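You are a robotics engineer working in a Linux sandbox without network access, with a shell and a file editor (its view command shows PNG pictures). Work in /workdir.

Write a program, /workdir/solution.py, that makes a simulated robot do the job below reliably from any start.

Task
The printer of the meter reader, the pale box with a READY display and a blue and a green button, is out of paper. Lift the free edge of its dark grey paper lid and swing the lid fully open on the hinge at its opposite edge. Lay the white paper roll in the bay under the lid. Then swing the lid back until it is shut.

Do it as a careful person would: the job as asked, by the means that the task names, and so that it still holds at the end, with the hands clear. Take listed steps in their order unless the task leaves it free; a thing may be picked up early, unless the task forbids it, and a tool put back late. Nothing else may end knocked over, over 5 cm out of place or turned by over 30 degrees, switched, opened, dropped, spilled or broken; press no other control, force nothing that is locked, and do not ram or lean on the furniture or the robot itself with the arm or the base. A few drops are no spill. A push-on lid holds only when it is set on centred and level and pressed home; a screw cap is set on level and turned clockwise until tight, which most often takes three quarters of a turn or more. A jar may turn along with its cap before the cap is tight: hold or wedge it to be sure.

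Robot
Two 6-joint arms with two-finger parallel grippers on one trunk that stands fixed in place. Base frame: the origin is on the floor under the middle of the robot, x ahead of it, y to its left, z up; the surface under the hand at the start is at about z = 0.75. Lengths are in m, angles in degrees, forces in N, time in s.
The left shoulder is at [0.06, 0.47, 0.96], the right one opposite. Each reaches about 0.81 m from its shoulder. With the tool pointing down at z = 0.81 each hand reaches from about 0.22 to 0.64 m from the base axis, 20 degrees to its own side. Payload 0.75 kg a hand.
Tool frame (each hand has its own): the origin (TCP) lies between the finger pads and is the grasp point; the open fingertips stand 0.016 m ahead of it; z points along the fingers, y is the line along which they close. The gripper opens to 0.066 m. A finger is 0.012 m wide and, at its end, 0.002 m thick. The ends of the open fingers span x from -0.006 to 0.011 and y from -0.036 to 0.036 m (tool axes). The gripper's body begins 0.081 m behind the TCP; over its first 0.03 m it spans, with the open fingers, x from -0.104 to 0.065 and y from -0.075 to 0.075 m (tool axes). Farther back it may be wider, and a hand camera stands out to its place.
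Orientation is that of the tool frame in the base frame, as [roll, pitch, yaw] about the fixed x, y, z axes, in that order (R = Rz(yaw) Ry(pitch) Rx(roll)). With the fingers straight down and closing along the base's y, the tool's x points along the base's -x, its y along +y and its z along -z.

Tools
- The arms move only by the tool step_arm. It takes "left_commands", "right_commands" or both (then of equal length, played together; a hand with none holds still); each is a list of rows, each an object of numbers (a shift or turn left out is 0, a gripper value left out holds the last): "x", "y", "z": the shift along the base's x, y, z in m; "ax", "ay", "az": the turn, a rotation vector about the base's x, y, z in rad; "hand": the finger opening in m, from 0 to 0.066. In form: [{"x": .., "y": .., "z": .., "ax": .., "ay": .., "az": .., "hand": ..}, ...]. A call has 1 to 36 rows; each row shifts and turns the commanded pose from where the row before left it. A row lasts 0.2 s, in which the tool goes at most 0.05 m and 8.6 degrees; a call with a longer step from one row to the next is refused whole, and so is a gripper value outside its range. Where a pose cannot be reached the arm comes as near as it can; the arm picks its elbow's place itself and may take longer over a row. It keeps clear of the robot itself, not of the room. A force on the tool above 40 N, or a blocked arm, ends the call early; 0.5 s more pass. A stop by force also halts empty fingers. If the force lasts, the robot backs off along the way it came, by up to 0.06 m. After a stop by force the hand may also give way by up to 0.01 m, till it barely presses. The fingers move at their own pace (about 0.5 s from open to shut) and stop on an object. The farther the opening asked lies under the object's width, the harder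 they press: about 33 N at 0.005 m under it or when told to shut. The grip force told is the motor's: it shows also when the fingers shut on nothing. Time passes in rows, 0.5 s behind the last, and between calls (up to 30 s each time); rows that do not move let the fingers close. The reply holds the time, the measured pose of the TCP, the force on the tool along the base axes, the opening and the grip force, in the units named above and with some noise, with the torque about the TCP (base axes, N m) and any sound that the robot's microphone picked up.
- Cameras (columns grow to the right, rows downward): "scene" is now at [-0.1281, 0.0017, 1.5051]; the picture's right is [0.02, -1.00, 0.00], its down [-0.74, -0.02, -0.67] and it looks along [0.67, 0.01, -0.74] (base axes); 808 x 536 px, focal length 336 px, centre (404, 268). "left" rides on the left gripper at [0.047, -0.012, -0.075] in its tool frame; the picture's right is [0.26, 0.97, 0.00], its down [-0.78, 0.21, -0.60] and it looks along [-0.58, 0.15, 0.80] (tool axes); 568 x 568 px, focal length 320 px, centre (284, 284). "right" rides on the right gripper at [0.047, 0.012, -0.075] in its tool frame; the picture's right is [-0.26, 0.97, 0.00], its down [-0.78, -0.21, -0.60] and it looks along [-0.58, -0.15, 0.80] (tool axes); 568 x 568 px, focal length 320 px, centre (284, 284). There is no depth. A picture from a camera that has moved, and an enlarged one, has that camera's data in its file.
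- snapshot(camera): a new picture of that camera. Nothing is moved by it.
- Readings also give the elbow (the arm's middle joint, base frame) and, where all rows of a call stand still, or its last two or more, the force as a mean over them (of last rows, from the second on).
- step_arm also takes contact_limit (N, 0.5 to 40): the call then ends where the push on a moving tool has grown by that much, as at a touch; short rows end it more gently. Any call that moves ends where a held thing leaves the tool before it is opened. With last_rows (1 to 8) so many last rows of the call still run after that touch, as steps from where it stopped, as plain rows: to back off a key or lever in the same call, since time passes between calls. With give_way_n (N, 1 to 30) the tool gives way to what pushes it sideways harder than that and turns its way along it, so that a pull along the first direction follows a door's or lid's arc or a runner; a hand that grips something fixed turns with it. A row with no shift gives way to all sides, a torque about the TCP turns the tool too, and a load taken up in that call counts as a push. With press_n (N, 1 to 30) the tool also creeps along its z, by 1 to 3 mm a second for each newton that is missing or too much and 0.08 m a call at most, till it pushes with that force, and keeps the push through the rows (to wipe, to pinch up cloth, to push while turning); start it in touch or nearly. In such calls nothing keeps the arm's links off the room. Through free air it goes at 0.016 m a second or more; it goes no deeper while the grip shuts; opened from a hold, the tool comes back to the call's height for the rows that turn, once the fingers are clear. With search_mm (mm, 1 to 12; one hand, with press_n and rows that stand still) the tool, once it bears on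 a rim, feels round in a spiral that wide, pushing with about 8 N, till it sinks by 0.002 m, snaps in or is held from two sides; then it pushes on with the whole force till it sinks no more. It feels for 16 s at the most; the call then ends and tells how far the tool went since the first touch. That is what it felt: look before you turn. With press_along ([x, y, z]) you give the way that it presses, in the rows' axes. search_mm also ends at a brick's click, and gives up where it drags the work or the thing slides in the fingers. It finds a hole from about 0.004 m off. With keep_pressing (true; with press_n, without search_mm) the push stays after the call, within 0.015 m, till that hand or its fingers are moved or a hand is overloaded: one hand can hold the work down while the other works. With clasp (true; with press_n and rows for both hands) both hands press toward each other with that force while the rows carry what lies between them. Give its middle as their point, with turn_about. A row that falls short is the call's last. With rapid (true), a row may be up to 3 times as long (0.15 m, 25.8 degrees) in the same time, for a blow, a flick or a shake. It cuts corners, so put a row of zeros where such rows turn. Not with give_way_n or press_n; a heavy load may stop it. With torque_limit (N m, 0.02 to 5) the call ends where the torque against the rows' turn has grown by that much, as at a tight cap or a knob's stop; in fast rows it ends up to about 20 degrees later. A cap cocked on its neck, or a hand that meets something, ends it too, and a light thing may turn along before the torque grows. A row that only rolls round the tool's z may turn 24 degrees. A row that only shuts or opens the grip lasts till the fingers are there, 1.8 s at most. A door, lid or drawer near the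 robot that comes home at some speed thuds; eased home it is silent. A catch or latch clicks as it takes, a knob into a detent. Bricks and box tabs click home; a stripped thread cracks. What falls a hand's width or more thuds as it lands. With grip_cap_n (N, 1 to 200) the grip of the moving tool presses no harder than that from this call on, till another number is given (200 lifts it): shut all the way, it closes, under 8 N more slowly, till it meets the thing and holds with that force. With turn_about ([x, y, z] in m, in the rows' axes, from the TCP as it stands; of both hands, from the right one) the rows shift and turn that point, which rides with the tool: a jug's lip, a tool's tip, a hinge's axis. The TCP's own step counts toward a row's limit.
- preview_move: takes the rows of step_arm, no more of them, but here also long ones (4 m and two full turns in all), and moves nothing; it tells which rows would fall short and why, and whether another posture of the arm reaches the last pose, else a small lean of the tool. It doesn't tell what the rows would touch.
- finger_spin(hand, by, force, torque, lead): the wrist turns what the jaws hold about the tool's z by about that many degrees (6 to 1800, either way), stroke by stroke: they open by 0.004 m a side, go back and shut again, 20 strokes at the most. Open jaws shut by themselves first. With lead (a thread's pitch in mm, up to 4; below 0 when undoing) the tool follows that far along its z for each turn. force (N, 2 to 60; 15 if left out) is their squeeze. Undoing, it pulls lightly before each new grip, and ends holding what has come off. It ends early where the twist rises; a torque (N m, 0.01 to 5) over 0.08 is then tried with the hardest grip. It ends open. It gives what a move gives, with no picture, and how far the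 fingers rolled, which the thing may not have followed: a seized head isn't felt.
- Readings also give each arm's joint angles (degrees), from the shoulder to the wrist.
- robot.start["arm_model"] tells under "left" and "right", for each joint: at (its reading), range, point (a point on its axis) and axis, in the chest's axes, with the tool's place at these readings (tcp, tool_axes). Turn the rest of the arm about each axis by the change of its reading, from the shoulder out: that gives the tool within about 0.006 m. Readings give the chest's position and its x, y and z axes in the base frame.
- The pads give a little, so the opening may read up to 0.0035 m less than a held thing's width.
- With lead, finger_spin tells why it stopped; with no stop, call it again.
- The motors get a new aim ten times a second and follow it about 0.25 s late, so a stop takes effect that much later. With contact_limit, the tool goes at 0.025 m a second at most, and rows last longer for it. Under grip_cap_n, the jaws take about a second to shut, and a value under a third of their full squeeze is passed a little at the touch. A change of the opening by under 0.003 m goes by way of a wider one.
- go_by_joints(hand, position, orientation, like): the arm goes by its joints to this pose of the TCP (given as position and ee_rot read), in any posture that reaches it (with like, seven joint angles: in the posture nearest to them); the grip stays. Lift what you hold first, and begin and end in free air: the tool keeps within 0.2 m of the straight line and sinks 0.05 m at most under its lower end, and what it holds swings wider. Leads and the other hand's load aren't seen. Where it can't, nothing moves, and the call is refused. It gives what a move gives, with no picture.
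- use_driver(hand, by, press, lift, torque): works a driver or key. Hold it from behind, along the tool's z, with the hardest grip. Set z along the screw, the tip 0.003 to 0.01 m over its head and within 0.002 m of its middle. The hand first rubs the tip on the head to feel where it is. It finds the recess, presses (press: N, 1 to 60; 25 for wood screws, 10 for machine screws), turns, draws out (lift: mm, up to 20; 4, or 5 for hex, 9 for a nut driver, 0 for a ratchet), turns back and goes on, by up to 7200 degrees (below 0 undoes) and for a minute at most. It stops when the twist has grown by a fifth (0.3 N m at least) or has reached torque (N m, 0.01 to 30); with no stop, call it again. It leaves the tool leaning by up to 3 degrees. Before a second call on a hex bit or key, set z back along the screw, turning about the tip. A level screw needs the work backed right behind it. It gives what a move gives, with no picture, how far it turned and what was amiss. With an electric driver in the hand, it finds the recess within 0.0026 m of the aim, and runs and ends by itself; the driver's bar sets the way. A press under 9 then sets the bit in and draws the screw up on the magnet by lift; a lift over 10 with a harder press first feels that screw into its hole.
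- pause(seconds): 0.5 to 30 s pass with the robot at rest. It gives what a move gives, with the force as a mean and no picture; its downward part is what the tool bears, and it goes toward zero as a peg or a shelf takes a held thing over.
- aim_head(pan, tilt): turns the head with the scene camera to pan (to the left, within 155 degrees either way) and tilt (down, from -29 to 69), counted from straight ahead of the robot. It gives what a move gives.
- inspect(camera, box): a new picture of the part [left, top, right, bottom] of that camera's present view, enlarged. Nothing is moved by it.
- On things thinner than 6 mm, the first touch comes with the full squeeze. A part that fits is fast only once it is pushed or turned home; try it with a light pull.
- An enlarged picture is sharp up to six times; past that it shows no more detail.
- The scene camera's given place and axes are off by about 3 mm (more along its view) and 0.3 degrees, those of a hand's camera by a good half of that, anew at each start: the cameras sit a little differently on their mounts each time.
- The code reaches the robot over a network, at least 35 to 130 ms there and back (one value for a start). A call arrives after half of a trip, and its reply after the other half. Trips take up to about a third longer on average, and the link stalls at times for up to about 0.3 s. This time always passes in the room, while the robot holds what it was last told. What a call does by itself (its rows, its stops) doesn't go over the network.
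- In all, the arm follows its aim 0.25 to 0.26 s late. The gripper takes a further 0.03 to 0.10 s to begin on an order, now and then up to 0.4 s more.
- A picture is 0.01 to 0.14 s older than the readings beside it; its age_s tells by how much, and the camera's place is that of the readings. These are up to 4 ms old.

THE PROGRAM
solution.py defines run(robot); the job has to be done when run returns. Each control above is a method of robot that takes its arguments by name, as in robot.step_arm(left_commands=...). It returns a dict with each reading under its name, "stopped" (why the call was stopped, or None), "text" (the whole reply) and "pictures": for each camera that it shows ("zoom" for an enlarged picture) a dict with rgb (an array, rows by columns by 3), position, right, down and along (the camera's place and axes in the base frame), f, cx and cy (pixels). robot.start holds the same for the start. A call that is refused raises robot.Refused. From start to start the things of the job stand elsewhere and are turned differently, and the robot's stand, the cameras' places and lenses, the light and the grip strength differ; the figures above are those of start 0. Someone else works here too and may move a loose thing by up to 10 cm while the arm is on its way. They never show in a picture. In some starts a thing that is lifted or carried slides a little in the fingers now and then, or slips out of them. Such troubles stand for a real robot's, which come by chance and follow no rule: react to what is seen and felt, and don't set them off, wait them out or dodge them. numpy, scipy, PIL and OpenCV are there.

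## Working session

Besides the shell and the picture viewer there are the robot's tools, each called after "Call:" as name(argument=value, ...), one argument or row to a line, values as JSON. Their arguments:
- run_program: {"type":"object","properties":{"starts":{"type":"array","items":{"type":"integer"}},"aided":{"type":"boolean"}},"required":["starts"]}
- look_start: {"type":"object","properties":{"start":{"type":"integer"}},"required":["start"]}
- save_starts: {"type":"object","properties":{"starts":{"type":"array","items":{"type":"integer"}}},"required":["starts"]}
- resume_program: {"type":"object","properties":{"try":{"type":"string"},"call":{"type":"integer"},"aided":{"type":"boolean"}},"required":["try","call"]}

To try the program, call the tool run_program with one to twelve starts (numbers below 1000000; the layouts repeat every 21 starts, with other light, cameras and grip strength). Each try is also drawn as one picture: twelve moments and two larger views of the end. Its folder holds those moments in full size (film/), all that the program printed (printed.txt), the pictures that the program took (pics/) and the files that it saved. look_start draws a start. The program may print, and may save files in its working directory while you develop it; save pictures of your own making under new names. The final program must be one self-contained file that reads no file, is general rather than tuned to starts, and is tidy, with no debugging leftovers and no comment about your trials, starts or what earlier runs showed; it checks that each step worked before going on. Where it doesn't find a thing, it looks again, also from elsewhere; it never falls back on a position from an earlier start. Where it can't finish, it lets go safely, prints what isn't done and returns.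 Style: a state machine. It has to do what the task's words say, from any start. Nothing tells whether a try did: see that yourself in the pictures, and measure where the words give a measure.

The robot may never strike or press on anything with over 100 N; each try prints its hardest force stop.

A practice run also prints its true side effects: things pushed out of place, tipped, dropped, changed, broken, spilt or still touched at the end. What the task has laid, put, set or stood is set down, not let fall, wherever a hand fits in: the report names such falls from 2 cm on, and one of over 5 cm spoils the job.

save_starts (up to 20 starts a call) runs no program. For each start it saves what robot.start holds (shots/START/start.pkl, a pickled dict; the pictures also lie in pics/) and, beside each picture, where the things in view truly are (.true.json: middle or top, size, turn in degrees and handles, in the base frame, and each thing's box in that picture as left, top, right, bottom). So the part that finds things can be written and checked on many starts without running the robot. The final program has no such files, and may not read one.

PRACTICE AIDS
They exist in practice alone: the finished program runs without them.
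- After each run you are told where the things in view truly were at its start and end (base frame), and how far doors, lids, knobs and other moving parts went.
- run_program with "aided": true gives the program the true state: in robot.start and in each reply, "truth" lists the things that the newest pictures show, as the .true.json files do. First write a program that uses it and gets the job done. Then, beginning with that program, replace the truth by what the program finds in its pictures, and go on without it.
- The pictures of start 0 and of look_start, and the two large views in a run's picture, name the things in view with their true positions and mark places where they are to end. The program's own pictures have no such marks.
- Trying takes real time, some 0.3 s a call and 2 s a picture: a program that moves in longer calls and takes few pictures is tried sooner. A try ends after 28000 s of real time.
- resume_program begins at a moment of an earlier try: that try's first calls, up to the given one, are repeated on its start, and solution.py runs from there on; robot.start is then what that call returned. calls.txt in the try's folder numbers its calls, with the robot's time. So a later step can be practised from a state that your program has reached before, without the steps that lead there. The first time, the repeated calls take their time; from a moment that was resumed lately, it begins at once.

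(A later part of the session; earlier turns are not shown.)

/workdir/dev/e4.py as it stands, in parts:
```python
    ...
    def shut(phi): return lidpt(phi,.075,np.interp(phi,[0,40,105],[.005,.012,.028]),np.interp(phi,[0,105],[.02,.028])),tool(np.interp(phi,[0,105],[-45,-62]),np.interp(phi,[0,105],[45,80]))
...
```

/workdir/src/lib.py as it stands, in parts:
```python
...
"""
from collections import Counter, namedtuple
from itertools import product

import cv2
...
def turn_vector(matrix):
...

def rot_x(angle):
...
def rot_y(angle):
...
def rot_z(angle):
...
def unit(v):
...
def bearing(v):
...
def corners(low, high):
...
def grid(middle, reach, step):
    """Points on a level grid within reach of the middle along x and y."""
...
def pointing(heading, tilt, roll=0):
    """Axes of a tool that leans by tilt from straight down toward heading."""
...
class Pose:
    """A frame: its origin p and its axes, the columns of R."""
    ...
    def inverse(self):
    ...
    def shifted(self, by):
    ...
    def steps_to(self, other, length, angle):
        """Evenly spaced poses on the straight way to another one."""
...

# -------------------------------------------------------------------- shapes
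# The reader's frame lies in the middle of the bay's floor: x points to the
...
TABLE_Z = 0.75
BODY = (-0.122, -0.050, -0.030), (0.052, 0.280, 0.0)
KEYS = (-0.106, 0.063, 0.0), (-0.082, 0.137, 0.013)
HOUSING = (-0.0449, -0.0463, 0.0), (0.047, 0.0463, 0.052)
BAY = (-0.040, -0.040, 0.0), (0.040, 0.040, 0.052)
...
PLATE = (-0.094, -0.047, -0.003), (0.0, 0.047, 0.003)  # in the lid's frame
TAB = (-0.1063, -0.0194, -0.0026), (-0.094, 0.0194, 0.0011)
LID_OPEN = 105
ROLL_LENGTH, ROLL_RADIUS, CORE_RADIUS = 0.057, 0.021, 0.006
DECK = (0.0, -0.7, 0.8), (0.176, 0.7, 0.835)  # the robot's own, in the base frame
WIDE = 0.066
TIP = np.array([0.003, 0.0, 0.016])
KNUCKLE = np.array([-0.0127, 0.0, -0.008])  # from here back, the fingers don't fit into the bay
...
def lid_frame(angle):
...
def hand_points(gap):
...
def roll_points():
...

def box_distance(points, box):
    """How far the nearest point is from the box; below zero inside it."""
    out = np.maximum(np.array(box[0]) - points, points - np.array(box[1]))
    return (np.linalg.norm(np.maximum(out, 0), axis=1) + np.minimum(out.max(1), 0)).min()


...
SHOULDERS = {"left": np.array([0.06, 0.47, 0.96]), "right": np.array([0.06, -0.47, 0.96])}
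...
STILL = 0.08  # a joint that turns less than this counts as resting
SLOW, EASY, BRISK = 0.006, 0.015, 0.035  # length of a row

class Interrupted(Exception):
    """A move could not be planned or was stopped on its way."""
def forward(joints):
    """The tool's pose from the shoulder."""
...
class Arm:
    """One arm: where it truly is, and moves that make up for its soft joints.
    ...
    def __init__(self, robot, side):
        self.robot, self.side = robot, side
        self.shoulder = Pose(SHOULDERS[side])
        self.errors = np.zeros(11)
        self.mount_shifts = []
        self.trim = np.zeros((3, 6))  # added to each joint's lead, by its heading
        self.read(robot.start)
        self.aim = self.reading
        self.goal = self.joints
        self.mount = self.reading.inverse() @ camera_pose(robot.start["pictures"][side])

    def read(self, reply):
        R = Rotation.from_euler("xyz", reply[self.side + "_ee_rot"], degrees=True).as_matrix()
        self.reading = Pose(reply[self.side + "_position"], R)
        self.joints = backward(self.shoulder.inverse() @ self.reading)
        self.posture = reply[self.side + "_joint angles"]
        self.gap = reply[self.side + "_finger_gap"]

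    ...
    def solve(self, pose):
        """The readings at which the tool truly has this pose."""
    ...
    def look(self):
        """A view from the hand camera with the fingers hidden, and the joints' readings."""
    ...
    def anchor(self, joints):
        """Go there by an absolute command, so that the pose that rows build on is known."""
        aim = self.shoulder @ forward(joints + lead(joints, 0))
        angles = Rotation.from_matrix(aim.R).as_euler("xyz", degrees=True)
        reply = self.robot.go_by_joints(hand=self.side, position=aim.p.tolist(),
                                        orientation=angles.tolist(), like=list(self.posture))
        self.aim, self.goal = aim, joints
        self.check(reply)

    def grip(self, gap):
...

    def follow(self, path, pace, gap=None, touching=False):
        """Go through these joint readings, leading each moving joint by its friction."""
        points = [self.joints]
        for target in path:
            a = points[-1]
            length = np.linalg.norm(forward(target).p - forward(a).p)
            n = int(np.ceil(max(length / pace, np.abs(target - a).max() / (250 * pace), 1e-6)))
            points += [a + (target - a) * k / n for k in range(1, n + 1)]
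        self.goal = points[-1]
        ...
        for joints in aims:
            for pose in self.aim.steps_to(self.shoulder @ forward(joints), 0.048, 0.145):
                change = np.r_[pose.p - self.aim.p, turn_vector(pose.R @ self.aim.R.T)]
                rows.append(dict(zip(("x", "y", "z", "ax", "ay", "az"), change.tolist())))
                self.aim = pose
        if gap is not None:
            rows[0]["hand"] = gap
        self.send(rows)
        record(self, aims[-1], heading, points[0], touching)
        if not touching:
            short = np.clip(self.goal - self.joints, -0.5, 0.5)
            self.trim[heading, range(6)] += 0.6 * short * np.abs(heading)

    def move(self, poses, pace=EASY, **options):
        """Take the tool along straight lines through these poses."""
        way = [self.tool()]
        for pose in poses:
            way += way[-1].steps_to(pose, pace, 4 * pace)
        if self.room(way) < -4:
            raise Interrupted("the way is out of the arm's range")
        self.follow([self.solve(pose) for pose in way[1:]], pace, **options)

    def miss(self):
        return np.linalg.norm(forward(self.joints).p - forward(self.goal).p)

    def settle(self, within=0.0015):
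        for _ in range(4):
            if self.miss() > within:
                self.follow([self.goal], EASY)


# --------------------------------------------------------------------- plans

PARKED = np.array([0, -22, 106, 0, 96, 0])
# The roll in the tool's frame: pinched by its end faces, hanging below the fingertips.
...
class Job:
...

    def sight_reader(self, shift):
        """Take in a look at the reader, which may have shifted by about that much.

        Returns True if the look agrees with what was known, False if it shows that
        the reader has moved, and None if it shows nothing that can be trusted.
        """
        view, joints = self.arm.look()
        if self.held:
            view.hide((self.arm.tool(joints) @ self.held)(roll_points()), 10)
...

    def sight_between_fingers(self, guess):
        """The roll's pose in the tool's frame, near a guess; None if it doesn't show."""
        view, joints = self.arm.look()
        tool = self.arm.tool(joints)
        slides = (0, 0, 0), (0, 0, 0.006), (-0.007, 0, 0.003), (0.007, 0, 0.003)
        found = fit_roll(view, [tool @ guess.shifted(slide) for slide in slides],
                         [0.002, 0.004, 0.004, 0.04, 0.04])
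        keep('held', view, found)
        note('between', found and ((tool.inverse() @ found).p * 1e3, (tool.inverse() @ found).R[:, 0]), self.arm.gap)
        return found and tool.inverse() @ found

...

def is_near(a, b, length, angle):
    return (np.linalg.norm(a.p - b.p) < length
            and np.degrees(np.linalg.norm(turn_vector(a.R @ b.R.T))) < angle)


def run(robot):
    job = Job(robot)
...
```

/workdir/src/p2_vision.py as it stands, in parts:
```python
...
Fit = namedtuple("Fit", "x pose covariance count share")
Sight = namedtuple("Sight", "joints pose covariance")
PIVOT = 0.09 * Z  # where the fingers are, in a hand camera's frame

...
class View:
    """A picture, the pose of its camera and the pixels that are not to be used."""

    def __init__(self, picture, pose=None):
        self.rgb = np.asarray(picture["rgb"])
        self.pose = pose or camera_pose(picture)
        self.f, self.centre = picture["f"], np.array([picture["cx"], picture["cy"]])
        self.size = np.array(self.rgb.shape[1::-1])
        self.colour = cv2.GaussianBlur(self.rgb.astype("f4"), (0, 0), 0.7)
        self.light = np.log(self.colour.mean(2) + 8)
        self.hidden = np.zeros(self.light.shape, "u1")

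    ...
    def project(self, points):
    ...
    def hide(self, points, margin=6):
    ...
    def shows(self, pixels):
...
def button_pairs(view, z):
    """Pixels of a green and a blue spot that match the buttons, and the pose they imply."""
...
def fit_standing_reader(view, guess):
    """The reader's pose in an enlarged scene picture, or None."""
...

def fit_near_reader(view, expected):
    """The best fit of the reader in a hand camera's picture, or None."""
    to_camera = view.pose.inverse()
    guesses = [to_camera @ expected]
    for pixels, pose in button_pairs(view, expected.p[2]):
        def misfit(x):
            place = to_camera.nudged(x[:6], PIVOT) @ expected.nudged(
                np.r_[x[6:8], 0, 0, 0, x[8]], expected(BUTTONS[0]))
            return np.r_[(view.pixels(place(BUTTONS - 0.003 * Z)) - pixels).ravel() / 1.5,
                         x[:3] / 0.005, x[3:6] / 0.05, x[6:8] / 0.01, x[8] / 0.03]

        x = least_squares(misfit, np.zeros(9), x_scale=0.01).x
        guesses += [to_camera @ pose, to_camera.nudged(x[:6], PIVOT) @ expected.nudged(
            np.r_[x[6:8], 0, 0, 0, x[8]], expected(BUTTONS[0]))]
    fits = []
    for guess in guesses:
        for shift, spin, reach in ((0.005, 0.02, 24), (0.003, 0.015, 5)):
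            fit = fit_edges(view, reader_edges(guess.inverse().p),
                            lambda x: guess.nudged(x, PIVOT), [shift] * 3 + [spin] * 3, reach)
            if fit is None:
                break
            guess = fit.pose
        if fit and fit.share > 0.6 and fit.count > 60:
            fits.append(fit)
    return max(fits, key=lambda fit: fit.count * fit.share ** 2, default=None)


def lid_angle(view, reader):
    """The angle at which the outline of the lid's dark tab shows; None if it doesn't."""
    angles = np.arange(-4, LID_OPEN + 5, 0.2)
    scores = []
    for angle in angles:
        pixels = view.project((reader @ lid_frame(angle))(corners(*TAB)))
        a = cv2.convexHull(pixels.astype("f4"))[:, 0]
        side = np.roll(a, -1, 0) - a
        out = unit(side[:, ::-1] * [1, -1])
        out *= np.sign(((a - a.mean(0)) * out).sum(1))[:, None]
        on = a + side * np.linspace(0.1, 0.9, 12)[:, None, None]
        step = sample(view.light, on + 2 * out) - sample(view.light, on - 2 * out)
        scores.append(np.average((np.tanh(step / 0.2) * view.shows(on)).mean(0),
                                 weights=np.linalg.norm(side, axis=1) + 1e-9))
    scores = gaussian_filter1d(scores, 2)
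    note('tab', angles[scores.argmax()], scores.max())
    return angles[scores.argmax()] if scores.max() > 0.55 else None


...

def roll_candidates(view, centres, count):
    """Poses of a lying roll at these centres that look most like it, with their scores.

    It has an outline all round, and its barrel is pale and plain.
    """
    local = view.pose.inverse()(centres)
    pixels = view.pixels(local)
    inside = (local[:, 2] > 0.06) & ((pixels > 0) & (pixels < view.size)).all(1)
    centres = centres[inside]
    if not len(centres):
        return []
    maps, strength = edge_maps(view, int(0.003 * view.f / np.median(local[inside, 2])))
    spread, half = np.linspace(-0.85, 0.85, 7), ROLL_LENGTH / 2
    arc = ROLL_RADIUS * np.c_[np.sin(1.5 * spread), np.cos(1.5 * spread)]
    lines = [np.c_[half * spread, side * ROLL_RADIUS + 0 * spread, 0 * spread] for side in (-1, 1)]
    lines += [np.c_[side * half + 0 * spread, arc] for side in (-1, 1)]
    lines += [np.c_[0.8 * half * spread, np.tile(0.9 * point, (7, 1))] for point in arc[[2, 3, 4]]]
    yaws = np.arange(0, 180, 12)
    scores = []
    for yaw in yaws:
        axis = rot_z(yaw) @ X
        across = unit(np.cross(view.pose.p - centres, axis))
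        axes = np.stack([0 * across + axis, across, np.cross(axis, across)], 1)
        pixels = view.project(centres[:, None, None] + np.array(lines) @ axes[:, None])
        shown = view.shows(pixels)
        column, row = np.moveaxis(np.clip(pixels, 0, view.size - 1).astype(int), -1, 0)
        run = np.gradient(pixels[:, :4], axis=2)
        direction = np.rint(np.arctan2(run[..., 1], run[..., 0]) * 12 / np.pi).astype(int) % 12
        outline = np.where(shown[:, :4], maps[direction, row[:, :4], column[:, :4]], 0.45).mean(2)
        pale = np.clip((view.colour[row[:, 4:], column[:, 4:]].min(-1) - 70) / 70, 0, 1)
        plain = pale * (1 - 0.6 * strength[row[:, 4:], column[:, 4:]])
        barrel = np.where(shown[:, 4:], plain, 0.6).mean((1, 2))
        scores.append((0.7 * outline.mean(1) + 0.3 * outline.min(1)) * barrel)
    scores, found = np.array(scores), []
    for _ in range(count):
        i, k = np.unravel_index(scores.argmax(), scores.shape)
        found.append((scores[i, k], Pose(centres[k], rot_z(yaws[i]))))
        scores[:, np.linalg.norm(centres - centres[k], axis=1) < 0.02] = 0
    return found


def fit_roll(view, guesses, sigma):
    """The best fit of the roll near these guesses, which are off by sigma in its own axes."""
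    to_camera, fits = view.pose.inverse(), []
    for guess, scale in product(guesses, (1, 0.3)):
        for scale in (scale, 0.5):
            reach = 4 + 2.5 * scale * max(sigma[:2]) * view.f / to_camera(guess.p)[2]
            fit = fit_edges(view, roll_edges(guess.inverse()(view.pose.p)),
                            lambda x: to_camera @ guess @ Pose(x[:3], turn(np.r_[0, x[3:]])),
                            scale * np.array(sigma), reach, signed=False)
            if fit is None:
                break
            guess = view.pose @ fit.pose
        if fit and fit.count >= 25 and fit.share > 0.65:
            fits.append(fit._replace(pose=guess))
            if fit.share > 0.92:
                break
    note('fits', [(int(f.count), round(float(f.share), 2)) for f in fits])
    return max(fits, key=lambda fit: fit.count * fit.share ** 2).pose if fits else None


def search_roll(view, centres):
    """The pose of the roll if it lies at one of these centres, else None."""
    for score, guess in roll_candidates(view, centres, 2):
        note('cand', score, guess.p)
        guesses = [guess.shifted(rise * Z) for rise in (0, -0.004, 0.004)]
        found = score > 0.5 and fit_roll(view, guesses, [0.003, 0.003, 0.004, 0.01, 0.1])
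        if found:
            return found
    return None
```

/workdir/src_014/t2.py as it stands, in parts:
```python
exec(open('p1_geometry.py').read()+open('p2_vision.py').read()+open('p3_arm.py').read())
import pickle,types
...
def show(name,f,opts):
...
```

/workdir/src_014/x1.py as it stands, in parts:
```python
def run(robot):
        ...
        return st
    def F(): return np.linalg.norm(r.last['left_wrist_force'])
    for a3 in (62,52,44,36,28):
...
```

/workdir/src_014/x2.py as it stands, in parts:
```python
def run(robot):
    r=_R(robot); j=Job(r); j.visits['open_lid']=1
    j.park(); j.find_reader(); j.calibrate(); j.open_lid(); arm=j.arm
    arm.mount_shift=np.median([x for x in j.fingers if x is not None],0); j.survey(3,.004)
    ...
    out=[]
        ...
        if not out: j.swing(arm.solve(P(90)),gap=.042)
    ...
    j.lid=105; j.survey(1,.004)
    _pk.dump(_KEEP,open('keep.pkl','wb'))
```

```bash
cd /workdir && sed -n '/STATE shut_lid/,$p' runs/015_start3/log.txt | cut -c1-130 | head -30; sed -n '/STATE shut_lid/,$p' runs/015_start13/log.txt | grep -A8 'l 36' | cut -c1-130 | head -12; cp solution.py /tmp/sol_015.py; cat > solution.py <<'EOF'
def run(robot):
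    robot.snapshot(camera="left")
    out=[]
    for k in range(34):
        r=robot.step_arm(left_commands=[{"z":-0.001,"x":-0.0001}])
        a=[t.get('now') for t in r['truth'] if t['name']=='paper lid']
        out.append("%.1f:%s%s"%(r['left_position'][2]*1e3,a and a[0],' THUD' if 'thud' in r['text'] else ' CLICK' if 'click' in r['text'] else ''))
    print(' '.join(out))
EOF
```

```text
STATE shut_lid
   #54 l 3 t 94.7 F [-1.0, 0.5, -8.3] gap 0.066  
      miss [-1.02  0.92 -0.5 ] a [-45, 51, 44, 44, 52, 118] j [0.0, -0.4, 0.7, -0.1, -0.2, 0.1]
   #55 l 3 t 95.9 F [10.2, -11.8, 0.4] gap 0.066  
      miss [0.64 0.09 2.08] a [-45, 51, 50, 44, 51, 118] j [0.1, -0.2, 0.0, -0.2, -0.2, 0.0]
   lift 0
   #56 l 5 t 97.6 F [12.9, -10.9, -4.9] gap 0.066  
      miss [ 1.83 -0.5  -1.16] a [-38, 37, 73, 41, 49, 112] j [0.2, 0.4, -0.6, -0.4, -0.1, -0.0]
sight 209 1.0 2.16 [-0.24 -0.92 -0.95]
   lift 3
   #58 l 36 t 105.6 F [-17.9, 5.1, 4.6] gap 0.0  
      miss [2.34 1.82 0.19] a [-17, 48, 67, -91, 36, 108] j [0.2, 0.2, -0.2, -0.4, -0.2, -0.1]
   #60 l 9 t 108.2 F [-22.9, 9.0, 4.4] gap 0.0  
      miss [0.38 0.48 0.37] a [-18, 57, 52, -83, 36, 98] j [0.0, -0.1, 0.1, -0.3, -0.1, 0.1]
   TRUE paper lid [0.625, 0.065, 0.856] 25.4 
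   #61 l 36 t 116.1 F [-5.0, 3.8, 5.1] gap 0.0  
   TRUE paper lid [0.621, 0.065, 0.845] 11.2 
   #62 l 8 t 118.3 F [-16.8, 10.3, 3.1] gap 0.0  
      miss [0.54 0.27 0.67] a [-33, 42, 75, -31, 19, 42] j [0.2, -0.0, -0.0, -1.0, 0.1, 1.3]
   TRUE paper lid [0.62, 0.065, 0.835] -0.0 
   #63 l 25 t 123.8 F [-15.8, 10.1, 5.5] gap 0.0  ['heard: thud']
      miss [ 2.26 -1.44  6.5 ] a [-34, 44, 73, -22, 20, 32] j [0.0, -0.3, -0.4, -0.0, -0.0, 0.0]
down [-25.77  13.53  62.74]
   #64 l 6 t 125.6 F [16.2, -10.7, -6.2] gap 0.0  
      miss [1.5  0.83 0.25] a [-33, 34, 81, -20, 23, 30] j [0.1, -0.0, 0.2, 0.2, -0.6, -0.1]
   lift 0
   #65 l 35 t 133.2 F [-18.4, 5.6, 0.3] gap 0.066  
      miss [ 1.    0.08 -0.36] a [-19, 44, 61, -36, 56, -111] j [0.0, 0.3, -0.5, 0.1, 0.2, -0.1]
sight 259 1.0 1.616 [-0.26  0.11  0.32]
tab 0.0 0.794
```

Call:
resume_program(
  try="015_start3",
  call=62,
  aided=true,
)

```text
start 3: the program ran to its end; ended at 144 s after 35 calls; force stops 0; side effects: printer lid is still touched; picture: runs/016_start3/film.png
truly, at the start (base frame, m): paper lid middle [0.62, 0.065, 0.835], turned to -0.0 degrees (shut 0.0, open 105.0); printer paper roll middle [0.274, -0.048, 0.771], turned 141.0 degrees; bench scale tare button middle [0.504, -0.15, 0.769], slid to -0.0 (shut 0.0, open 0.002); read button middle [0.529, 0.19, 0.788], slid to -0.0 (shut 0.0, open 0.004); print button middle [0.529, 0.14, 0.788], slid to -0.0 (shut 0.0, open 0.004); ultrasonic water meter middle [0.538, -0.307, 0.803], turned -90.0 degrees; bench scale middle [0.59, -0.095, 0.759], turned -90.0 degrees; meter reader middle [0.588, 0.18, 0.791], turned -90.0 degrees; tester clamp lever middle [0.55, 0.44, 0.846], turned to 0.0 degrees (shut 0.0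, open 90.0)
truly, at the end (base frame, m): paper lid middle [0.62, 0.065, 0.835], turned to -0.0 degrees (shut 0.0, open 105.0); printer paper roll middle [0.625, 0.066, 0.801], turned -90.0 degrees; paper roll bay top [0.623, 0.065, 0.78], turned -90.0 degrees; print button middle [0.529, 0.14, 0.788], slid to -0.0 (shut 0.0, open 0.004); meter reader middle [0.587, 0.18, 0.791], turned -90.0 degrees; read button middle [0.529, 0.19, 0.788], slid to -0.0 (shut 0.0, open 0.004); bench scale middle [0.59, -0.095, 0.759], turned -90.0 degrees; test record pad middle [0.8, 0.055, 0.754], turned -90.0 degrees; ink pad middle [0.765, -0.065, 0.756], turned -90.0 degrees; bench scale tare button middle [0.504, -0.15, 0.769], slid to -0.0 (shut 0.0, open 0.002); scrap dish middle [0.755, 0.285, 0.763], turned -90.0 degrees; meter reader cord middle [0.855, 0.186, 0.772]; passed stamp middle [0.93, 0.04, 0.786], turned -90.0 degrees; strainer basket middle [0.9, -0.075, 0.795], turned -90.0 degrees; sponge middle [0.79, -0.2, 0.766]; tester clamp lever middle [0.55, 0.44, 0.846], turned to 0.0 degrees (shut 0.0, open 90.0)
truly, parts that move: paper lid turns from 0 (shut) to 105 (open) degrees: -0 at the start, -0 to 105 on the way, -0 at the end; bench scale tare button slides from 0 (shut) to 2 (open) mm: -0 at the start, -0 to -0 on the way, -0 at the end; read button slides from 0 (shut) to 4 (open) mm: -0 at the start, -0 to -0 on the way, -0 at the end; print button slides from 0 (shut) to 4 (open) mm: -0 at the start, -0 to -0 on the way, -0 at the end; tester clamp lever turns from 0 (shut) to 90 (open) degrees: 0 at the start, 0 to 0 on the way, 0 at the end; tester clamp ram slides from 0 (shut) to 17 (open) mm: 0 at the start, 0 to 0 on the way, 0 at the end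; tester rubber blanking pad slides from 0 (shut) to 3 (open) mm: 0 at the start, 0 to 0 on the way, 0 at the end; hand pump lever turns from 0 (shut) to 35 (open) degrees: -0 at the start, -0 to -0 on the way, -0 at the end
864.9:10.5 864.4:10.1 863.1:9.2 863.6:9.2 861.9:8.4 861.0:7.8 860.5:7.3 860.1:7.0 859.4:6.5 858.5:5.8 858.5:5.6 857.8:5.3 857.0:4.7 856.5:4.4 854.8:3.2 852.3:1.1 852.2:1.0 850.9:-0.0 850.9:-0.0 850.9:-0.0 850.9:-0.0 850.8:-0.0 850.6:-0.0 850.6:-0.0 850.6:-0.0 850.6:-0.0 850.7:-0.0 850.7:-0.0 850.7:-0.0 850.6:-0.0 850.6:-0.0 850.7:-0.0 850.7:-0.0 850.7:-0.0
```

```bash
cd /workdir/src && cp /tmp/sol_015.py ../solution.py && for s in 13 3 6; do sed -n '/STATE lay_roll/,/STATE check/p' ../runs/015_start$s/log.txt | grep -e sight; done; cat > p4_job.py <<'EOF'
# --------------------------------------------------------------------- plans

PARKED = np.array([0, -22, 106, 0, 96, 0])
# The roll's centre in the tool's frame. Only when pinched by its end faces does it hang
# low enough below the fingertips for the bay; by its barrel it is moved on the table.
BY_ENDS, BY_BARREL = np.array([-0.0092, 0, 0.0205]), np.array([0.003, 0, 0.008])
RELEASE_GAP = ROLL_LENGTH + 0.004
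FAR, HOVER = 0.09, 0.028  # how far back from a grasp the hand stops to look
# Hand camera views of the reader: heading, tilt and roll of the tool.
SURVEY = [(10, 40, 180), (-70, 40, 180), (-30, 25, -90), (20, 25, 0), (-30, 10, 0), (-30, 25, 90)]
ANY_ANGLE = range(0, LID_OPEN + 1, 15)


def by_tip(point, R):
    return Pose(point - R @ TIP, R)


def backed(pose, distance):
    return pose.shifted(-distance * pose.R[:, 2])


def on_lid(angle, radius, lift, side=0.0):
    return lid_frame(angle)([-radius, side, lift])


def opening_way(heading, tilt, beyond):
    """Under the tab, up on its arc, along the lid's underside to its stop, and back."""
    R = pointing(heading, tilt)
    tips = [(-0.085, 0, 0.039), (-0.053, 0, 0.039)]
    tips += [on_lid(a, np.interp(a, [20, 60], [0.099, 0.080]), -0.004)
             for a in np.linspace(5, LID_OPEN + beyond, 14)]
    way = [by_tip(np.array(tip), R) for tip in tips]
    return way + [backed(way[-1], 0.06)]


def shutting_way(heading, tilt, last_heading, last_tilt, beyond):
    """In from the side behind the lid, down on its back, and away."""
    def at(angle, side):
        share = np.clip(angle / LID_OPEN, 0, 1)
        R = pointing(last_heading + share * (heading - last_heading),
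                     last_tilt + share * (tilt - last_tilt))
        return by_tip(on_lid(angle, 0.075 + 0.010 * share, 0.005 + 0.020 * share, side), R)

    way = [at(LID_OPEN, 0.085).shifted([-0.03, 0, 0.015]), at(LID_OPEN, 0.07)]
    way += [at(a, 0.015 + 0.010 * max(a, 0) / LID_OPEN)
            for a in np.linspace(LID_OPEN, -beyond, 16)]
    return way + [way[-1].shifted([-0.02, 0.02, 0.06])]


def grasps(roll):
    """Poses of the tool that take the roll, whether by its ends, and their drawbacks."""
    if is_upright(roll):
        options = product(range(0, 360, 30), (-45, 45), [0])
    else:
        options = product(range(0, 360, 90), range(-40, 41, 10), (0, -6, 6, -12, 12))
    for spin, tilt, lean in options:
        R = rot_z(bearing(roll.R[:, 1]) + spin) @ rot_x(lean) @ pointing(0, tilt, 180)
        by_ends = abs(R[:, 1] @ roll.R[:, 0]) > 0.7
        yield (Pose(roll.p - R @ (BY_ENDS if by_ends else BY_BARREL), R), by_ends,
               0.02 * abs(tilt - 10) + 0.4 * abs(lean))


def waiting_pose(held, tilt, x, z):
    """The roll low before the reader, with the reader in view above the fingers."""
    R = pointing(0, tilt, 180)
    return Pose(np.array([x, 0.03, z]) - R @ held.p, R)


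def laying_way(held, tilt):
    """Before the housing, over it, into it and down as far as the fingers fit."""
    R = pointing(0, tilt, 180)
    rim, bottom = BAY[1][2], (held(roll_points()) @ R[2]).min()
    lowest, over = max(rim - R[2] @ KNUCKLE, 0.001 - bottom), rim + 0.016 - bottom
    x = 0.002 - R[0] @ held.p
    places = [(x - 0.085, over), (x, over), (x, lowest + 0.022), (x, lowest)]
    return [Pose([x, 0, z], R) for x, z in places]


def setting_way(held, y, heading):
    """Over the table before the reader, down till the roll lies on it, and back."""
    tilt = min(range(-60, 61, 2), key=lambda tilt: (
        abs(pointing(0, tilt, 180)[2] @ held.R[:, 0]) + 0.004 * abs(tilt)))
    R = pointing(heading, tilt, 180)
    x, y, _ = [-0.28, y, 0] - R @ held.p
    down = Pose([x, y, BODY[0][2] - (held(roll_points()) @ R[2]).min()], R)
    return [down.shifted(0.03 * Z), down, backed(down, FAR)]


# ------------------------------------------------------------- state machine

class Job:
    """Each state is a method that returns the name of the next one."""

    TRIES = {"park": 3, "find_reader": 4, "calibrate": 3, "open_lid": 4, "find_roll": 8,
             "search_table": 2, "approach_roll": 16, "pick_roll": 10, "move_roll": 4,
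             "lay_roll": 7, "check_bay": 7, "shut_lid": 4, "recover": 14, "finish": 3}

    def __init__(self, robot):
        self.robot = robot
        self.arms = {side: Arm(robot, side) for side in SHOULDERS}
        self.arm = self.arms["left"]
        self.scene = None   # the scene camera's present view
        self.reader = None  # the reader's pose
        self.doubt = None   # covariance of the arm's errors and the reader's pose
        self.roll = None    # the roll's pose where it lies
        self.grasp = None   # the tool's pose in the roll's frame for picking it up
        self.held = None    # the roll's pose in the tool's frame while it is held
        self.lid = [0]      # the angles at which the lid may stand
        self.calibrated = self.opened = self.laid = self.shut = self.giving_up = False
        self.visits = Counter()

    def step(self, state):
        self.visits[state] += 1
        if self.visits[state] > self.TRIES[state]:
            return None if self.giving_up else self.give_up(state)
        try:
            return getattr(self, state)()
        except (Interrupted, self.robot.Refused) as reason:
            print(f"{state} was interrupted: {reason}")
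            return "recover"

    def next_step(self):
        if self.held:
            pinched = abs(self.arm.gap - ROLL_LENGTH) < 0.004
            return "lay_roll" if pinched and not self.giving_up else "move_roll"
        if self.shut or self.giving_up:
            return "finish"
        if not self.calibrated:
            return "park"
        if not self.opened:
            return "open_lid"
        if not self.laid:
            return "approach_roll" if self.roll else "find_roll"
        return "shut_lid"

    def give_up(self, state):
        print(f"Giving up: {state} didn't work.")
        self.giving_up = True
        self.visits.clear()
        return self.next_step()

    def undone(self):
        steps = {"opening the lid": self.opened, "laying the roll in the bay": self.laid,
                 "shutting the lid": self.shut}
        return [step for step, done in steps.items() if not done]

    # Looking with the scene camera

    def turn_head(self, pan, tilt):
        self.robot.aim_head(pan=float(pan), tilt=float(tilt))
        self.scene = View(self.robot.snapshot(camera="scene")["pictures"]["scene"])

    def zoom(self, point, radius):
        """An enlarged view that takes in the radius about the point."""
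        def box():
            depth = self.scene.pose.inverse()(point)[2]
            half = radius * self.scene.f / depth * self.scene.size / self.scene.size[1]
            return self.scene.project(point) + np.array([-half, half])

        if not self.scene.shows(box()).all():
            ray = point - self.scene.pose.p
            self.turn_head(bearing(ray), min(65, -bearing([np.hypot(*ray[:2]), ray[2]])))
        edges = np.clip(box(), 0, self.scene.size).ravel()
        reply = self.robot.inspect(camera="scene", box=[int(v) for v in edges])
        return View(reply["pictures"]["zoom"])

    # Looking with the hand camera

    def sight_reader(self, shift):
        """Take in a look at the reader, which may have shifted by about that much.

        Returns True if the look agrees with what was known, False if it shows that
        the reader has moved, and None if it shows nothing that can be trusted.
        """
        view, joints = self.arm.look()
        if self.held:
            view.hide((self.arm.tool(joints) @ self.held)(roll_points()), 10)
        fit = fit_near_reader(view, self.reader)
        if fit is None:
            return None
        noise = fit.covariance + np.diag([0.0005] * 3 + [0.002] * 3) ** 2
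        whiten = np.linalg.inv(np.linalg.cholesky(noise))
        before = np.r_[self.arm.errors, self.reader.p, bearing(self.reader.R[:, 0])]
        for agrees, shift in ((True, shift), (False, 0.1)):
            drift = np.r_[np.zeros(11), shift, shift, 0.0002, 250 * shift]
            root = np.linalg.cholesky(self.doubt + np.diag(drift) ** 2)

            def misfit(u):
                x = before + root @ u
                reader = Pose(x[11:14], rot_z(x[14]))
                gap = self.arm.camera(joints, x[:11]).inverse() @ reader @ fit.pose.inverse()
                return np.r_[u, whiten @ np.r_[gap(PIVOT) - PIVOT, turn_vector(gap.R)]]

            best = least_squares(misfit, np.zeros(len(before)))
            if best.cost < 12:
                x = before + root @ best.x
                self.doubt = root @ np.linalg.inv(best.jac.T @ best.jac) @ root.T
                self.arm.errors, self.reader = x[:11], Pose(x[11:14], rot_z(x[14]))
                return agrees
        return None

    def go_to_view(self, angles):
        """Turn the hand camera to the reader from that side; False if there is no room."""
        R = pointing(*angles)
        camera = Pose(R=R) @ self.arm.mount
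        pose = self.reader @ Pose([-0.03, 0.10, 0] - 0.22 * camera.R[:, 2] - camera.p, R)
        if self.arm.room([pose]) < 0 or self.clearance(pose, WIDE) < 0.01:
            return False
        self.swing(self.arm.solve(pose), gap=None if self.held else WIDE)
        return True

    def survey(self, looks, shift):
        """Look at the reader from several sides until that many looks agree."""
        agreed = 0
        for angles in SURVEY:
            if self.go_to_view(angles):
                agrees = self.sight_reader(0.0002 if agreed else shift)
                if agrees is not None:
                    agreed = agreed + 1 if agrees else 1
                    looks = looks if agrees else max(looks, 2)
                if agreed >= looks:
                    return True
        return False

    def sight_lid(self):
        return lid_angle(self.arm.look()[0], self.reader)

    def resting_places(self, middle, reach):
        """Where a lying roll's centre can be about a point: on the reader or the table."""
        points = grid(np.r_[middle[:2], 0], reach, 0.005)
        local = self.reader.inverse()(points)[:, :2]
        on_reader = ((local > BODY[0][:2]) & (local < BODY[1][:2])).all(1)
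        points[:, 2] = self.reader.p[2] + ROLL_RADIUS + np.where(on_reader, 0, BODY[0][2])
        return points[local[:, 0] < BODY[1][0]]

    def sight_roll(self):
        """Look for the roll about where it was; False if it isn't in view."""
        view, _ = self.arm.look()
        found = (search_roll(view, self.resting_places(self.roll.p, 0.15))
                 or fit_roll(view, [self.roll], [0.003, 0.003, 0.004, 0.01, 0.05]))
        self.roll = found and at_rest(found, like=self.roll)
        return found is not None

    def sight_between_fingers(self, guess):
        """The roll's pose in the tool's frame, near a guess; None if it doesn't show."""
        view, joints = self.arm.look()
        tool = self.arm.tool(joints)
        slides = (0, 0, 0), (0, 0, 0.006), (-0.007, 0, 0.003), (0.007, 0, 0.003)
        found = fit_roll(view, [tool @ guess.shifted(slide) for slide in slides],
                         [0.002, 0.004, 0.004, 0.04, 0.04])
        return found and tool.inverse() @ found

    # Moving

    def clearance(self, pose, gap):
        """The least distance of the hand and what it holds from what is known to be there."""
        points = hand_points(gap)
        if self.held:
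            points = np.vstack([points, self.held(roll_points())])
        points = pose(points)
        near = [box_distance(points, DECK)]
        if self.reader is None:
            return min(near + [points[:, 2].min() - TABLE_Z])
        local = self.reader.inverse()(points)
        near += [box_distance(local, box) for box in (BODY, KEYS, HOUSING)]
        near += [box_distance(lid_frame(angle).inverse()(local), box)
                 for angle in self.lid for box in (PLATE, TAB)]
        return min(near + [local[:, 2].min() - BODY[0][2]])

    def swing(self, joints, gap=None):
        """Go to these joint readings, raising the arm on the way as far as need be."""
        pace = GENTLE if self.held else BRISK
        if not self.arm.anchored:
            self.arm.anchor(self.arm.joints)
        # A nearly straight arm reads its friction as force, so it bends one joint at a time.
        for _ in range(int(np.ceil((min(joints[2], 50) - self.arm.joints[2] - 2) / 6))):
            self.arm.follow([self.arm.joints - [0, 5, 0, 0, 0, 0]], pace)
            self.arm.follow([self.arm.joints + [0, 0, 6, 0, 0, 0]], pace)
        start, share = self.arm.joints, np.linspace(0, 1, 25)[:, None]
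        width = max(self.arm.gap, gap or 0)

        def least(path):
            return min(self.clearance(self.arm.tool(q), width) for q in path)

        wanted = min(0.025, least([start, joints]) - 0.002)
        for lift in range(0, 31, 3):
            path = start + (joints - start) * np.clip((share - 0.1) / 0.8, 0, 1)
            path[:, 1] -= lift * np.minimum(1, 6 * np.minimum(share, 1 - share))[:, 0]
            if least(path) >= wanted:
                break
        self.arm.follow(path[[0, 2, 4, 12, 20, 22, 24]] if lift else [joints], pace, gap=gap)

    def easiest(self, ways, enough=6):
        """The first of these ways about the reader with enough room for joints and hand."""
        def room(way):
            free = min(box_distance(pose(hand_points(WIDE)), DECK) for pose in way)
            return min(enough, self.arm.room(way), enough * free / 0.024)

        return max(([self.reader @ pose for pose in way] for way in ways), key=room)

    def best_grasp(self):
        """The tool's pose for taking the roll, by its ends wherever that is possible."""
        def merit(option):
            pose, by_ends, drawback = option
            room = self.arm.room([backed(pose, FAR), backed(pose, HOVER), pose])
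            free = min(self.clearance(backed(pose, d), WIDE) for d in (0, HOVER))
            possible = room > 0 and free > 0.002
            return possible, possible and by_ends, min(room, 6) + min(1000 * free, 10) - drawback

        return max(grasps(self.roll), key=merit)[0]

    def carry(self, poses, pace=EASY):
        """Move with the roll, and make sure that it has come along and met nothing."""
        self.arm.move(poses, pace)
        if not self.holding() or self.arm.miss() > 0.008:
            raise Interrupted("the roll didn't get to its place")

    def holding(self):
        return self.arm.gap > ROLL_RADIUS

    # States

    def park(self):
        for arm in self.arms.values():
            arm.anchor(PARKED)
        return "find_reader"

    def find_reader(self):
        for pan in (10, 45, -35, 80, -70):
            self.turn_head(pan, 41 + 7 * (self.visits["find_reader"] % 3))
            for _, guess in list(button_pairs(self.scene, TABLE_Z - BODY[0][2])):
                found = fit_standing_reader(self.zoom(guess([-0.01, 0.09, 0.045]), 0.165), guess)
                if found:
                    self.reader = Pose(found.p, rot_z(bearing(found.R[:, 0])))
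                    return "calibrate"
        return "find_reader"

    def calibrate(self):
        self.doubt = np.diag([1, 0.7, 0.7, 3, 3, 5, 0.5, 0.5, 0.2, 0.2, 0.2,
                              0.015, 0.015, 0.005, 1.5]) ** 2
        self.calibrated = self.survey(4, 0.001)
        return self.next_step()

    def open_lid(self):
        if self.visits["open_lid"] > 1 and not self.survey(1, 0.005):
            return "calibrate"
        beyond = 1.5 + self.visits["open_lid"]
        way = self.easiest([opening_way(*angles, beyond) for angles in (
            (-10, 70), (-15, 70), (-8, 62), (0, 60), (15, 60), (25, 60))])
        self.swing(self.arm.solve(way[0].shifted(0.02 * Z)), gap=0.0)
        self.arm.move(way[:1])
        self.lid = ANY_ANGLE
        self.arm.move(way[1:2], SLOW)
        self.arm.move(way[2:-3], STEADY)
        self.arm.press(way[-3:-1], SLOW)
        self.arm.move(way[-1:])
        self.arm.grip(WIDE)
        angle = self.sight_lid()
        self.opened = angle is not None and angle > LID_OPEN - 5
        if self.opened:
            self.lid = [LID_OPEN]
        return self.next_step()

    def find_roll(self):
        self.swing(PARKED, gap=WIDE)
        for x, y in product((0.33, 0.60), (0.05, 0.40, -0.30)):
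            view = self.zoom(np.array([x, y, TABLE_Z]), 0.16)
            view.hide(corners(*DECK), 4)
            found = search_roll(view, self.resting_places([x, y], 0.22))
            if found:
                self.roll = at_rest(found)
                return "approach_roll"
        return "search_table"

    def search_table(self):
        for x, y in ((0.25, 0.15), (0.25, -0.03), (0.42, -0.03), (0.45, 0.15), (0.35, 0.33)):
            self.roll = Pose([x, y, TABLE_Z + 0.09], rot_z(90))
            self.swing(self.arm.solve(backed(self.best_grasp(), FAR)), gap=WIDE)
            if self.sight_roll():
                return "approach_roll"
        return "check_bay"

    def approach_roll(self):
        planned, pose = self.roll, self.best_grasp()
        if self.arm.room([backed(pose, FAR), pose]) < -4:
            self.roll = None
            return "find_roll"
        self.grasp = planned.inverse() @ pose
        self.swing(self.arm.solve(backed(pose, FAR)), gap=WIDE)
        if self.sight_roll() and is_near(self.roll, planned, 0.03, 20):
            return "pick_roll"
        return self.next_step()

    def pick_roll(self):
        planned = self.roll
        for _ in range(3):
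            self.arm.move([backed(self.roll @ self.grasp, HOVER)])
            if not self.sight_roll() or not is_near(self.roll, planned, 0.02, 15):
                return self.next_step()
            if is_near(self.arm.tool(), backed(self.roll @ self.grasp, HOVER), 0.004, 3):
                break
        self.arm.move([self.roll @ self.grasp], SLOW)
        if self.arm.miss() > 0.008:
            raise Interrupted("the fingers met something")
        self.held = self.arm.tool().inverse() @ self.roll
        self.arm.grip(0.0)
        self.carry([self.arm.tool().shifted(0.03 * Z)])
        self.held = self.sight_between_fingers(self.held) or self.held
        return self.next_step()

    def move_roll(self):
        over, down, back = self.easiest([setting_way(self.held, *place) for place in product(
            (0.05, -0.05, -0.15), (0, -45, 45, -90, 90, -135, 135, 180))], enough=12)
        self.swing(self.arm.solve(over))
        self.held = self.sight_between_fingers(self.held) or self.held
        self.arm.press([down], SLOW)
        self.arm.grip(WIDE)
        self.roll, self.held = at_rest(self.arm.tool() @ self.held), None
        self.arm.move([back])
        return self.next_step()

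    def lay_roll(self):
        def plan():
            return self.easiest([laying_way(self.held, tilt) for tilt in range(16, 57, 2)],
                                enough=9 + 2 * self.visits["lay_roll"])

        waiting, = self.easiest([[waiting_pose(self.held, *place)] for place in (
            (60, -0.155, 0.045), (45, -0.12, 0.07), (35, -0.09, 0.09))])
        self.swing(self.arm.solve(waiting))
        if not self.sight_reader(0.002) and not self.survey(1, 0.002):
            return "lay_roll"
        before, over, _, _ = plan()
        self.swing(self.arm.solve(before))
        self.carry([over])
        self.held = self.sight_between_fingers(self.held) or self.held
        _, over, entry, down = plan()
        self.carry([entry], SLOW)
        self.carry([down], CREEP)
        self.arm.grip(RELEASE_GAP)
        self.roll = self.held = None
        self.arm.move([over], STEADY)
        return "check_bay"

    def check_bay(self):
        pinched = Pose(BY_ENDS, rot_z(90))
        over = self.easiest([laying_way(pinched, tilt) for tilt in range(16, 57, 2)], 11)[1]
        if not is_near(self.arm.tool(), over, 0.02, 15):
            self.swing(self.arm.solve(over))
        for _ in range(2):
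            found = search_roll(self.arm.look()[0], self.reader(grid(ROLL_RADIUS * Z, 0.02, 0.004)))
            self.laid = found is not None and in_bay(self.reader.inverse() @ found)
            if self.laid:
                break
            self.held = self.sight_between_fingers(pinched)
            if self.held:
                self.arm.grip(0.0)
                break
            self.arm.move([backed(over, 0.02).shifted(0.03 * Z)])
        return self.next_step()

    def shut_lid(self):
        if not self.survey(1, 0.003):
            return "calibrate"
        beyond = 3 * self.visits["shut_lid"]
        way = self.easiest([shutting_way(*angles, beyond) for angles in (
            (-55, 72, -45, 45), (-52, 76, -45, 45), (-65, 55, -60, 35), (-75, 45, -75, 30),
            (-60, 35, -45, 25))])
        self.swing(self.arm.solve(way[0]), gap=0.0)
        self.lid = ANY_ANGLE
        self.arm.move(way[1:2], STEADY)
        self.arm.move(way[2:-3], STEADY)
        self.arm.press(way[-3:-1], INCH)
        self.arm.move(way[-1:])
        self.lid = [0, 15]
        for angles in SURVEY[1::-1]:
            if not self.shut and self.go_to_view(angles) and self.sight_reader(0.002) is not None:
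                angle = self.sight_lid()
                self.shut = angle is not None and angle < 1.2
        if not self.shut:
            self.lid = ANY_ANGLE
        return self.next_step()

    def recover(self):
        """Draw back from whatever the hand has met, and see if the roll is still in it."""
        tool = self.arm.tool()
        away = backed(tool, 0.01).shifted(0.05 * Z) if self.held else backed(tool, 0.04)
        self.arm.move([away], STEADY, gap=0.0 if self.held else None)
        if self.held and not self.holding():
            self.roll = self.held = None
            self.arm.grip(WIDE)
            if np.linalg.norm(tool.p - self.reader.p) < 0.14:
                return "check_bay"
        return self.next_step()

    def finish(self):
        self.swing(PARKED)
        return None


def run(robot):
    job = Job(robot)
    state = "park"
    while state:
        state = job.step(state)
    if job.undone():
        print("Not done: " + ", ".join(job.undone()) + ".")
    else:
        print("The roll lies in the bay and the lid is shut.")
EOF
python3 - <<'EOF'
s=open('p1_geometry.py').read()
s=s.replace('''# -------------------------------------------------------------------- shapes''','''def is_near(a, b, length, angle):
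    return (np.linalg.norm(a.p - b.p) < length
            and np.degrees(np.linalg.norm(turn_vector(a.R @ b.R.T))) < angle)


# -------------------------------------------------------------------- shapes''')
s=s.replace('''def box_distance(''','''def is_upright(roll):
    return abs(roll.R[2, 0]) > 0.7


def at_rest(roll, like=None):
    """The roll's pose made level or upright, its axis the same way round as another's."""
    if is_upright(roll):
        return Pose(roll.p, rot_y(-90))
    backward = like is not None and roll.R[:, 0] @ like.R[:, 0] < 0
    return Pose(roll.p, rot_z(bearing(roll.R[:, 0]) + 180 * backward))


def in_bay(roll):
    """Whether a roll with this pose in the reader's frame lies on the bay's floor."""
    return not is_upright(roll) and np.abs(roll.p - ROLL_RADIUS * Z).max() < 0.024 \\
        and roll.p[2] < ROLL_RADIUS + 0.008


def box_distance(''')
s=s.replace('''    return not is_upright(roll) and np.abs(roll.p - ROLL_RADIUS * Z).max() < 0.024 \\
        and roll.p[2] < ROLL_RADIUS + 0.008
''','''    off = np.abs(roll.p - ROLL_RADIUS * Z)
    return bool((off < [0.024, 0.024, 0.008]).all()) and not is_upright(roll)
''')
s=s.replace("backward = like is not None","reverse = like is not None").replace("180 * backward","180 * reverse")
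open('p1_geometry.py','w').write(s)

s=open('p2_vision.py').read()
s=s.replace("    note('tab', angles[scores.argmax()], scores.max())\n","")
s=s.replace("    note('fits', [(int(f.count), round(float(f.share), 2)) for f in fits])\n","")
s=s.replace('''    """Poses of a lying roll at these centres that look most like it, with their scores.
''','''    """Poses of a roll resting at these places that look most like it, with their scores.
''')
s=s.replace('''    yaws = np.arange(0, 180, 12)
    scores = []
    for yaw in yaws:
        axis = rot_z(yaw) @ X
        across = unit(np.cross(view.pose.p - centres, axis))
        axes = np.stack([0 * across + axis, across, np.cross(axis, across)], 1)
        pixels = view.project(centres[:, None, None] + np.array(lines) @ axes[:, None])
''','''    rests = [Pose(R=rot_z(yaw)) for yaw in range(0, 180, 12)]
    rests.append(Pose((half - ROLL_RADIUS) * Z, rot_y(-90)))
    scores = []
    for rest in rests:
        axis, middles = rest.R[:, 0], centres + rest.p
        across = unit(np.cross(view.pose.p - middles, axis))
        axes = np.stack([0 * across + axis, across, np.cross(axis, across)], 1)
        pixels = view.project(middles[:, None, None] + np.array(lines) @ axes[:, None])
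''')
s=s.replace("found.append((scores[i, k], Pose(centres[k], rot_z(yaws[i]))))","found.append((scores[i, k], rests[i].shifted(centres[k])))")
a=s.index('def search_roll(')
s=s[:a]+'''def search_roll(view, centres):
    """The pose of the roll if it rests at one of these places or a little higher, else None."""
    for score, guess in roll_candidates(view, centres, 2):
        ray = view.pose.p - guess.p
        guesses = [guess.shifted(rise * ray / ray[2]) for rise in (0, -0.004, 0.005, 0.016)]
        found = score > 0.5 and fit_roll(view, guesses, [0.003, 0.003, 0.004, 0.01, 0.1])
        if found:
            return found
    return None


'''
open('p2_vision.py','w').write(s)

s=open('p3_arm.py').read()
s=s.replace("SLOW, EASY, BRISK = 0.006, 0.015, 0.035  # length of a row","# Paces: the length of a row.\nINCH, CREEP, SLOW, STEADY, EASY, GENTLE, BRISK = 0.001, 0.004, 0.006, 0.01, 0.015, 0.02, 0.035")
s=s.replace('''        self.aim = self.reading
        self.goal = self.joints
''','''        self.aim, self.goal = self.reading, self.joints
        self.anchored = False  # whether aim is exactly the commanded pose
''')
s=s.replace('''            self.aim = self.reading
            raise''','''            self.aim, self.anchored = self.reading, False
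            raise''')
s=s.replace("        self.aim, self.goal = aim, joints\n","        self.aim, self.goal, self.anchored = aim, joints, True\n")
s=s.replace("def follow(self, path, pace, gap=None, touching=False):","def follow(self, path, pace, gap=None):")
a=s.index("        record(self")
s=s[:a]+'''        short = np.clip(self.goal - self.joints, -0.5, 0.5)
        self.trim[heading, range(6)] += 0.4 * short * np.abs(heading)

    def move(self, poses, pace=EASY, gap=None):
        """Take the tool along straight lines through these poses."""
        way = [self.tool()]
        for pose in poses:
            way += way[-1].steps_to(pose, pace, 4 * max(pace, SLOW))
        if self.room(way[1:]) < min(-4, self.room(way[:1]) - 2):
            raise Interrupted("the way is out of the arm's range")
        self.follow([self.solve(pose) for pose in way[1:]], pace, gap)

    def press(self, poses, pace):
        """Move to a place at or just beyond a stop, where the push may end the move."""
        with suppress(Interrupted):
            self.move(poses, pace)
        self.trim[:] = 0

    def miss(self):
        """How far the tool is from where the last move was to take it."""
        return np.linalg.norm(forward(self.joints).p - forward(self.goal).p)


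'''
open('p3_arm.py','w').write(s)
s=open('p1_geometry.py').read()
s=s.replace("from collections import Counter, namedtuple\n","from collections import Counter, namedtuple\nfrom contextlib import suppress\n")
open('p1_geometry.py','w').write(s)
s=open('p2_vision.py').read()
s=s.replace('Sight = namedtuple("Sight", "joints pose covariance")\n','')
open('p2_vision.py','w').write(s)
EOF
cat > p5_dev.py <<'EOF'


import pickle as _pk, traceback as _tb
np.set_printoptions(precision=2, suppress=True, linewidth=170)
_LOG=open('log.txt','w'); _KEEP=[]; _J=[]; _T={}; _CTX=['']
def note(*a): print(*[round(float(v),3) if isinstance(v,(float,np.floating)) else v for v in a],file=_LOG,flush=True)
def keep(name,view,fit):
    j=_J[0]; P=lambda p:p and (p.p,p.R)
    if _KEEP and _KEEP[-1]['n']==j.robot.n and name!='lid': _KEEP.pop()
    _KEEP.append(dict(name=name,n=j.robot.n,rgb=view.rgb,f=view.f,cx=view.centre[0],cy=view.centre[1],pose=P(view.pose),hidden=view.hidden,fit=fit and ((P(fit),) if isinstance(fit,Pose) else (P(fit.pose),fit.count,fit.share)),reader=P(j.reader),seen=None,roll=P(j.roll),held=P(j.held),tool=P(j.arm.tool()),truth=dict(_T)))
class _R:
    def __init__(s,r): s.r=r; s.start=r.start; s.Refused=r.Refused; s.n=0; s.grab(r.start)
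    def grab(s,o):
        for t in o.get('truth') or []:
            if isinstance(t,dict):
                n=t['name']; p=_T.get(n)
                if n in('paper lid','printer paper roll','meter reader') and (not p or np.linalg.norm(np.subtract(p['centre'],t['centre']))>.0015): note('   TRUE',n,t['centre'],t.get('yaw',t.get('now')),t.get('tilt',''))
                _T[n]=t
    def __getattr__(s,n):
        def f(**k):
            if n=='step_arm': k=_tamper(s,k)
            s.n+=1; o=getattr(s.r,n)(**k); s.grab(o); s.last=o
            if n=='go_by_joints': note('   #%d'%s.n,n,o['time_s'])
            if n=='step_arm':
                side='left' if 'left_commands' in k else 'right'
                extra=[l[:260] for l in o['text'].split('\n') if any(w in l for w in('sound','hear','short'))]
                note('   #%d'%s.n,side[0],len(k[side+'_commands']),'t',o['time_s'],'F',o[side+'_wrist_force'],'gap',o[side+'_finger_gap'],o['stopped'] or '',extra or '')
            return o
        return f
def _tamper(s,k): return k
def _wrap(owner,name,after):
    g=globals(); f=getattr(owner,name) if owner else g[name]
    def w(*a,**k):
        r=f(*a,**k); after(r,*a,**k); return r
    setattr(owner,name,w) if owner else g.__setitem__(name,w)
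_loc=lambda:_J[0].reader.inverse()@_J[0].arm.tool()
_wrap(Job,'__init__',lambda r,s,robot:_J.append(s))
_wrap(Arm,'follow',lambda r,s,*a,**k:note('      miss',(forward(s.joints).p-forward(s.goal).p)*1e3,'a',s.joints.round().astype(int).tolist(),'tip',_J[0].reader and _loc()(TIP)*1e3))
_wrap(None,'fit_near_reader',lambda r,v,e:(keep('reader',v,r),note('   readerfit',r and (int(r.count),round(float(r.share),2)))))
_wrap(Job,'sight_reader',lambda r,s,sh:note('sight',r,s.reader.p*1e3,bearing(s.reader.R[:,0])))
_wrap(None,'lid_angle',lambda r,v,e:(keep('lid',v,None),note('tab',r)))
_wrap(None,'roll_candidates',lambda r,*a:note('   cand',[(round(float(c),2),p.p.round(3).tolist(),is_upright(p)) for c,p in r]))
_wrap(None,'fit_roll',lambda r,v,*a:keep('roll',v,r))
_wrap(None,'search_roll',lambda r,v,*a:(keep('search',v,r),note('found',r and (r.p*1e3,r.R[:,0]))))
_wrap(Job,'sight_between_fingers',lambda r,s,g:note('between',r and (r.p*1e3,r.R[:,0]),s.arm.gap))
_wrap(Job,'carry',lambda r,s,*a:note('carried',(_loc()@s.held).p*1e3))
_wrap(None,'in_bay',lambda r,p:note('in bay',r,p.p*1e3,p.R[:,0]))
_step=Job.step
def _s(s,state): note('STATE',state); return _step(s,state)
Job.step=_s
_run=run
def run(robot):
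    try: _run(_R(robot))
    except Exception: print(_tb.format_exc()[-900:])
    print({k:v for k,v in _J[0].visits.items() if v>1})
    _pk.dump(_KEEP,open('keep.pkl','wb'))
EOF
cat > build.sh <<'EOF'
cd /workdir/src; cat p1_geometry.py p2_vision.py p3_arm.py p4_job.py > lib.py
if [ "$1" = final ]; then cp lib.py ../solution.py; else cat lib.py p5_dev.py $1 > ../solution.py; fi
EOF
sh build.sh; python3 -m pyflakes lib.py 2>/dev/null || python3 -c "import py_compile;py_compile.compile('lib.py')"; grep -n 'note(\|keep(\|record(' lib.py; awk 'length>100' lib.py
```

```text
sight 131 1.0 4.487 [ 1.13  0.66 -0.69]
sight 138 1.0 0.911 [-0.09  0.16 -0.2 ]
                yield np.array([green_pixel, blue_pixel]), Pose((a + b) / 2 - R @ BUTTONS.mean(0), R)
```

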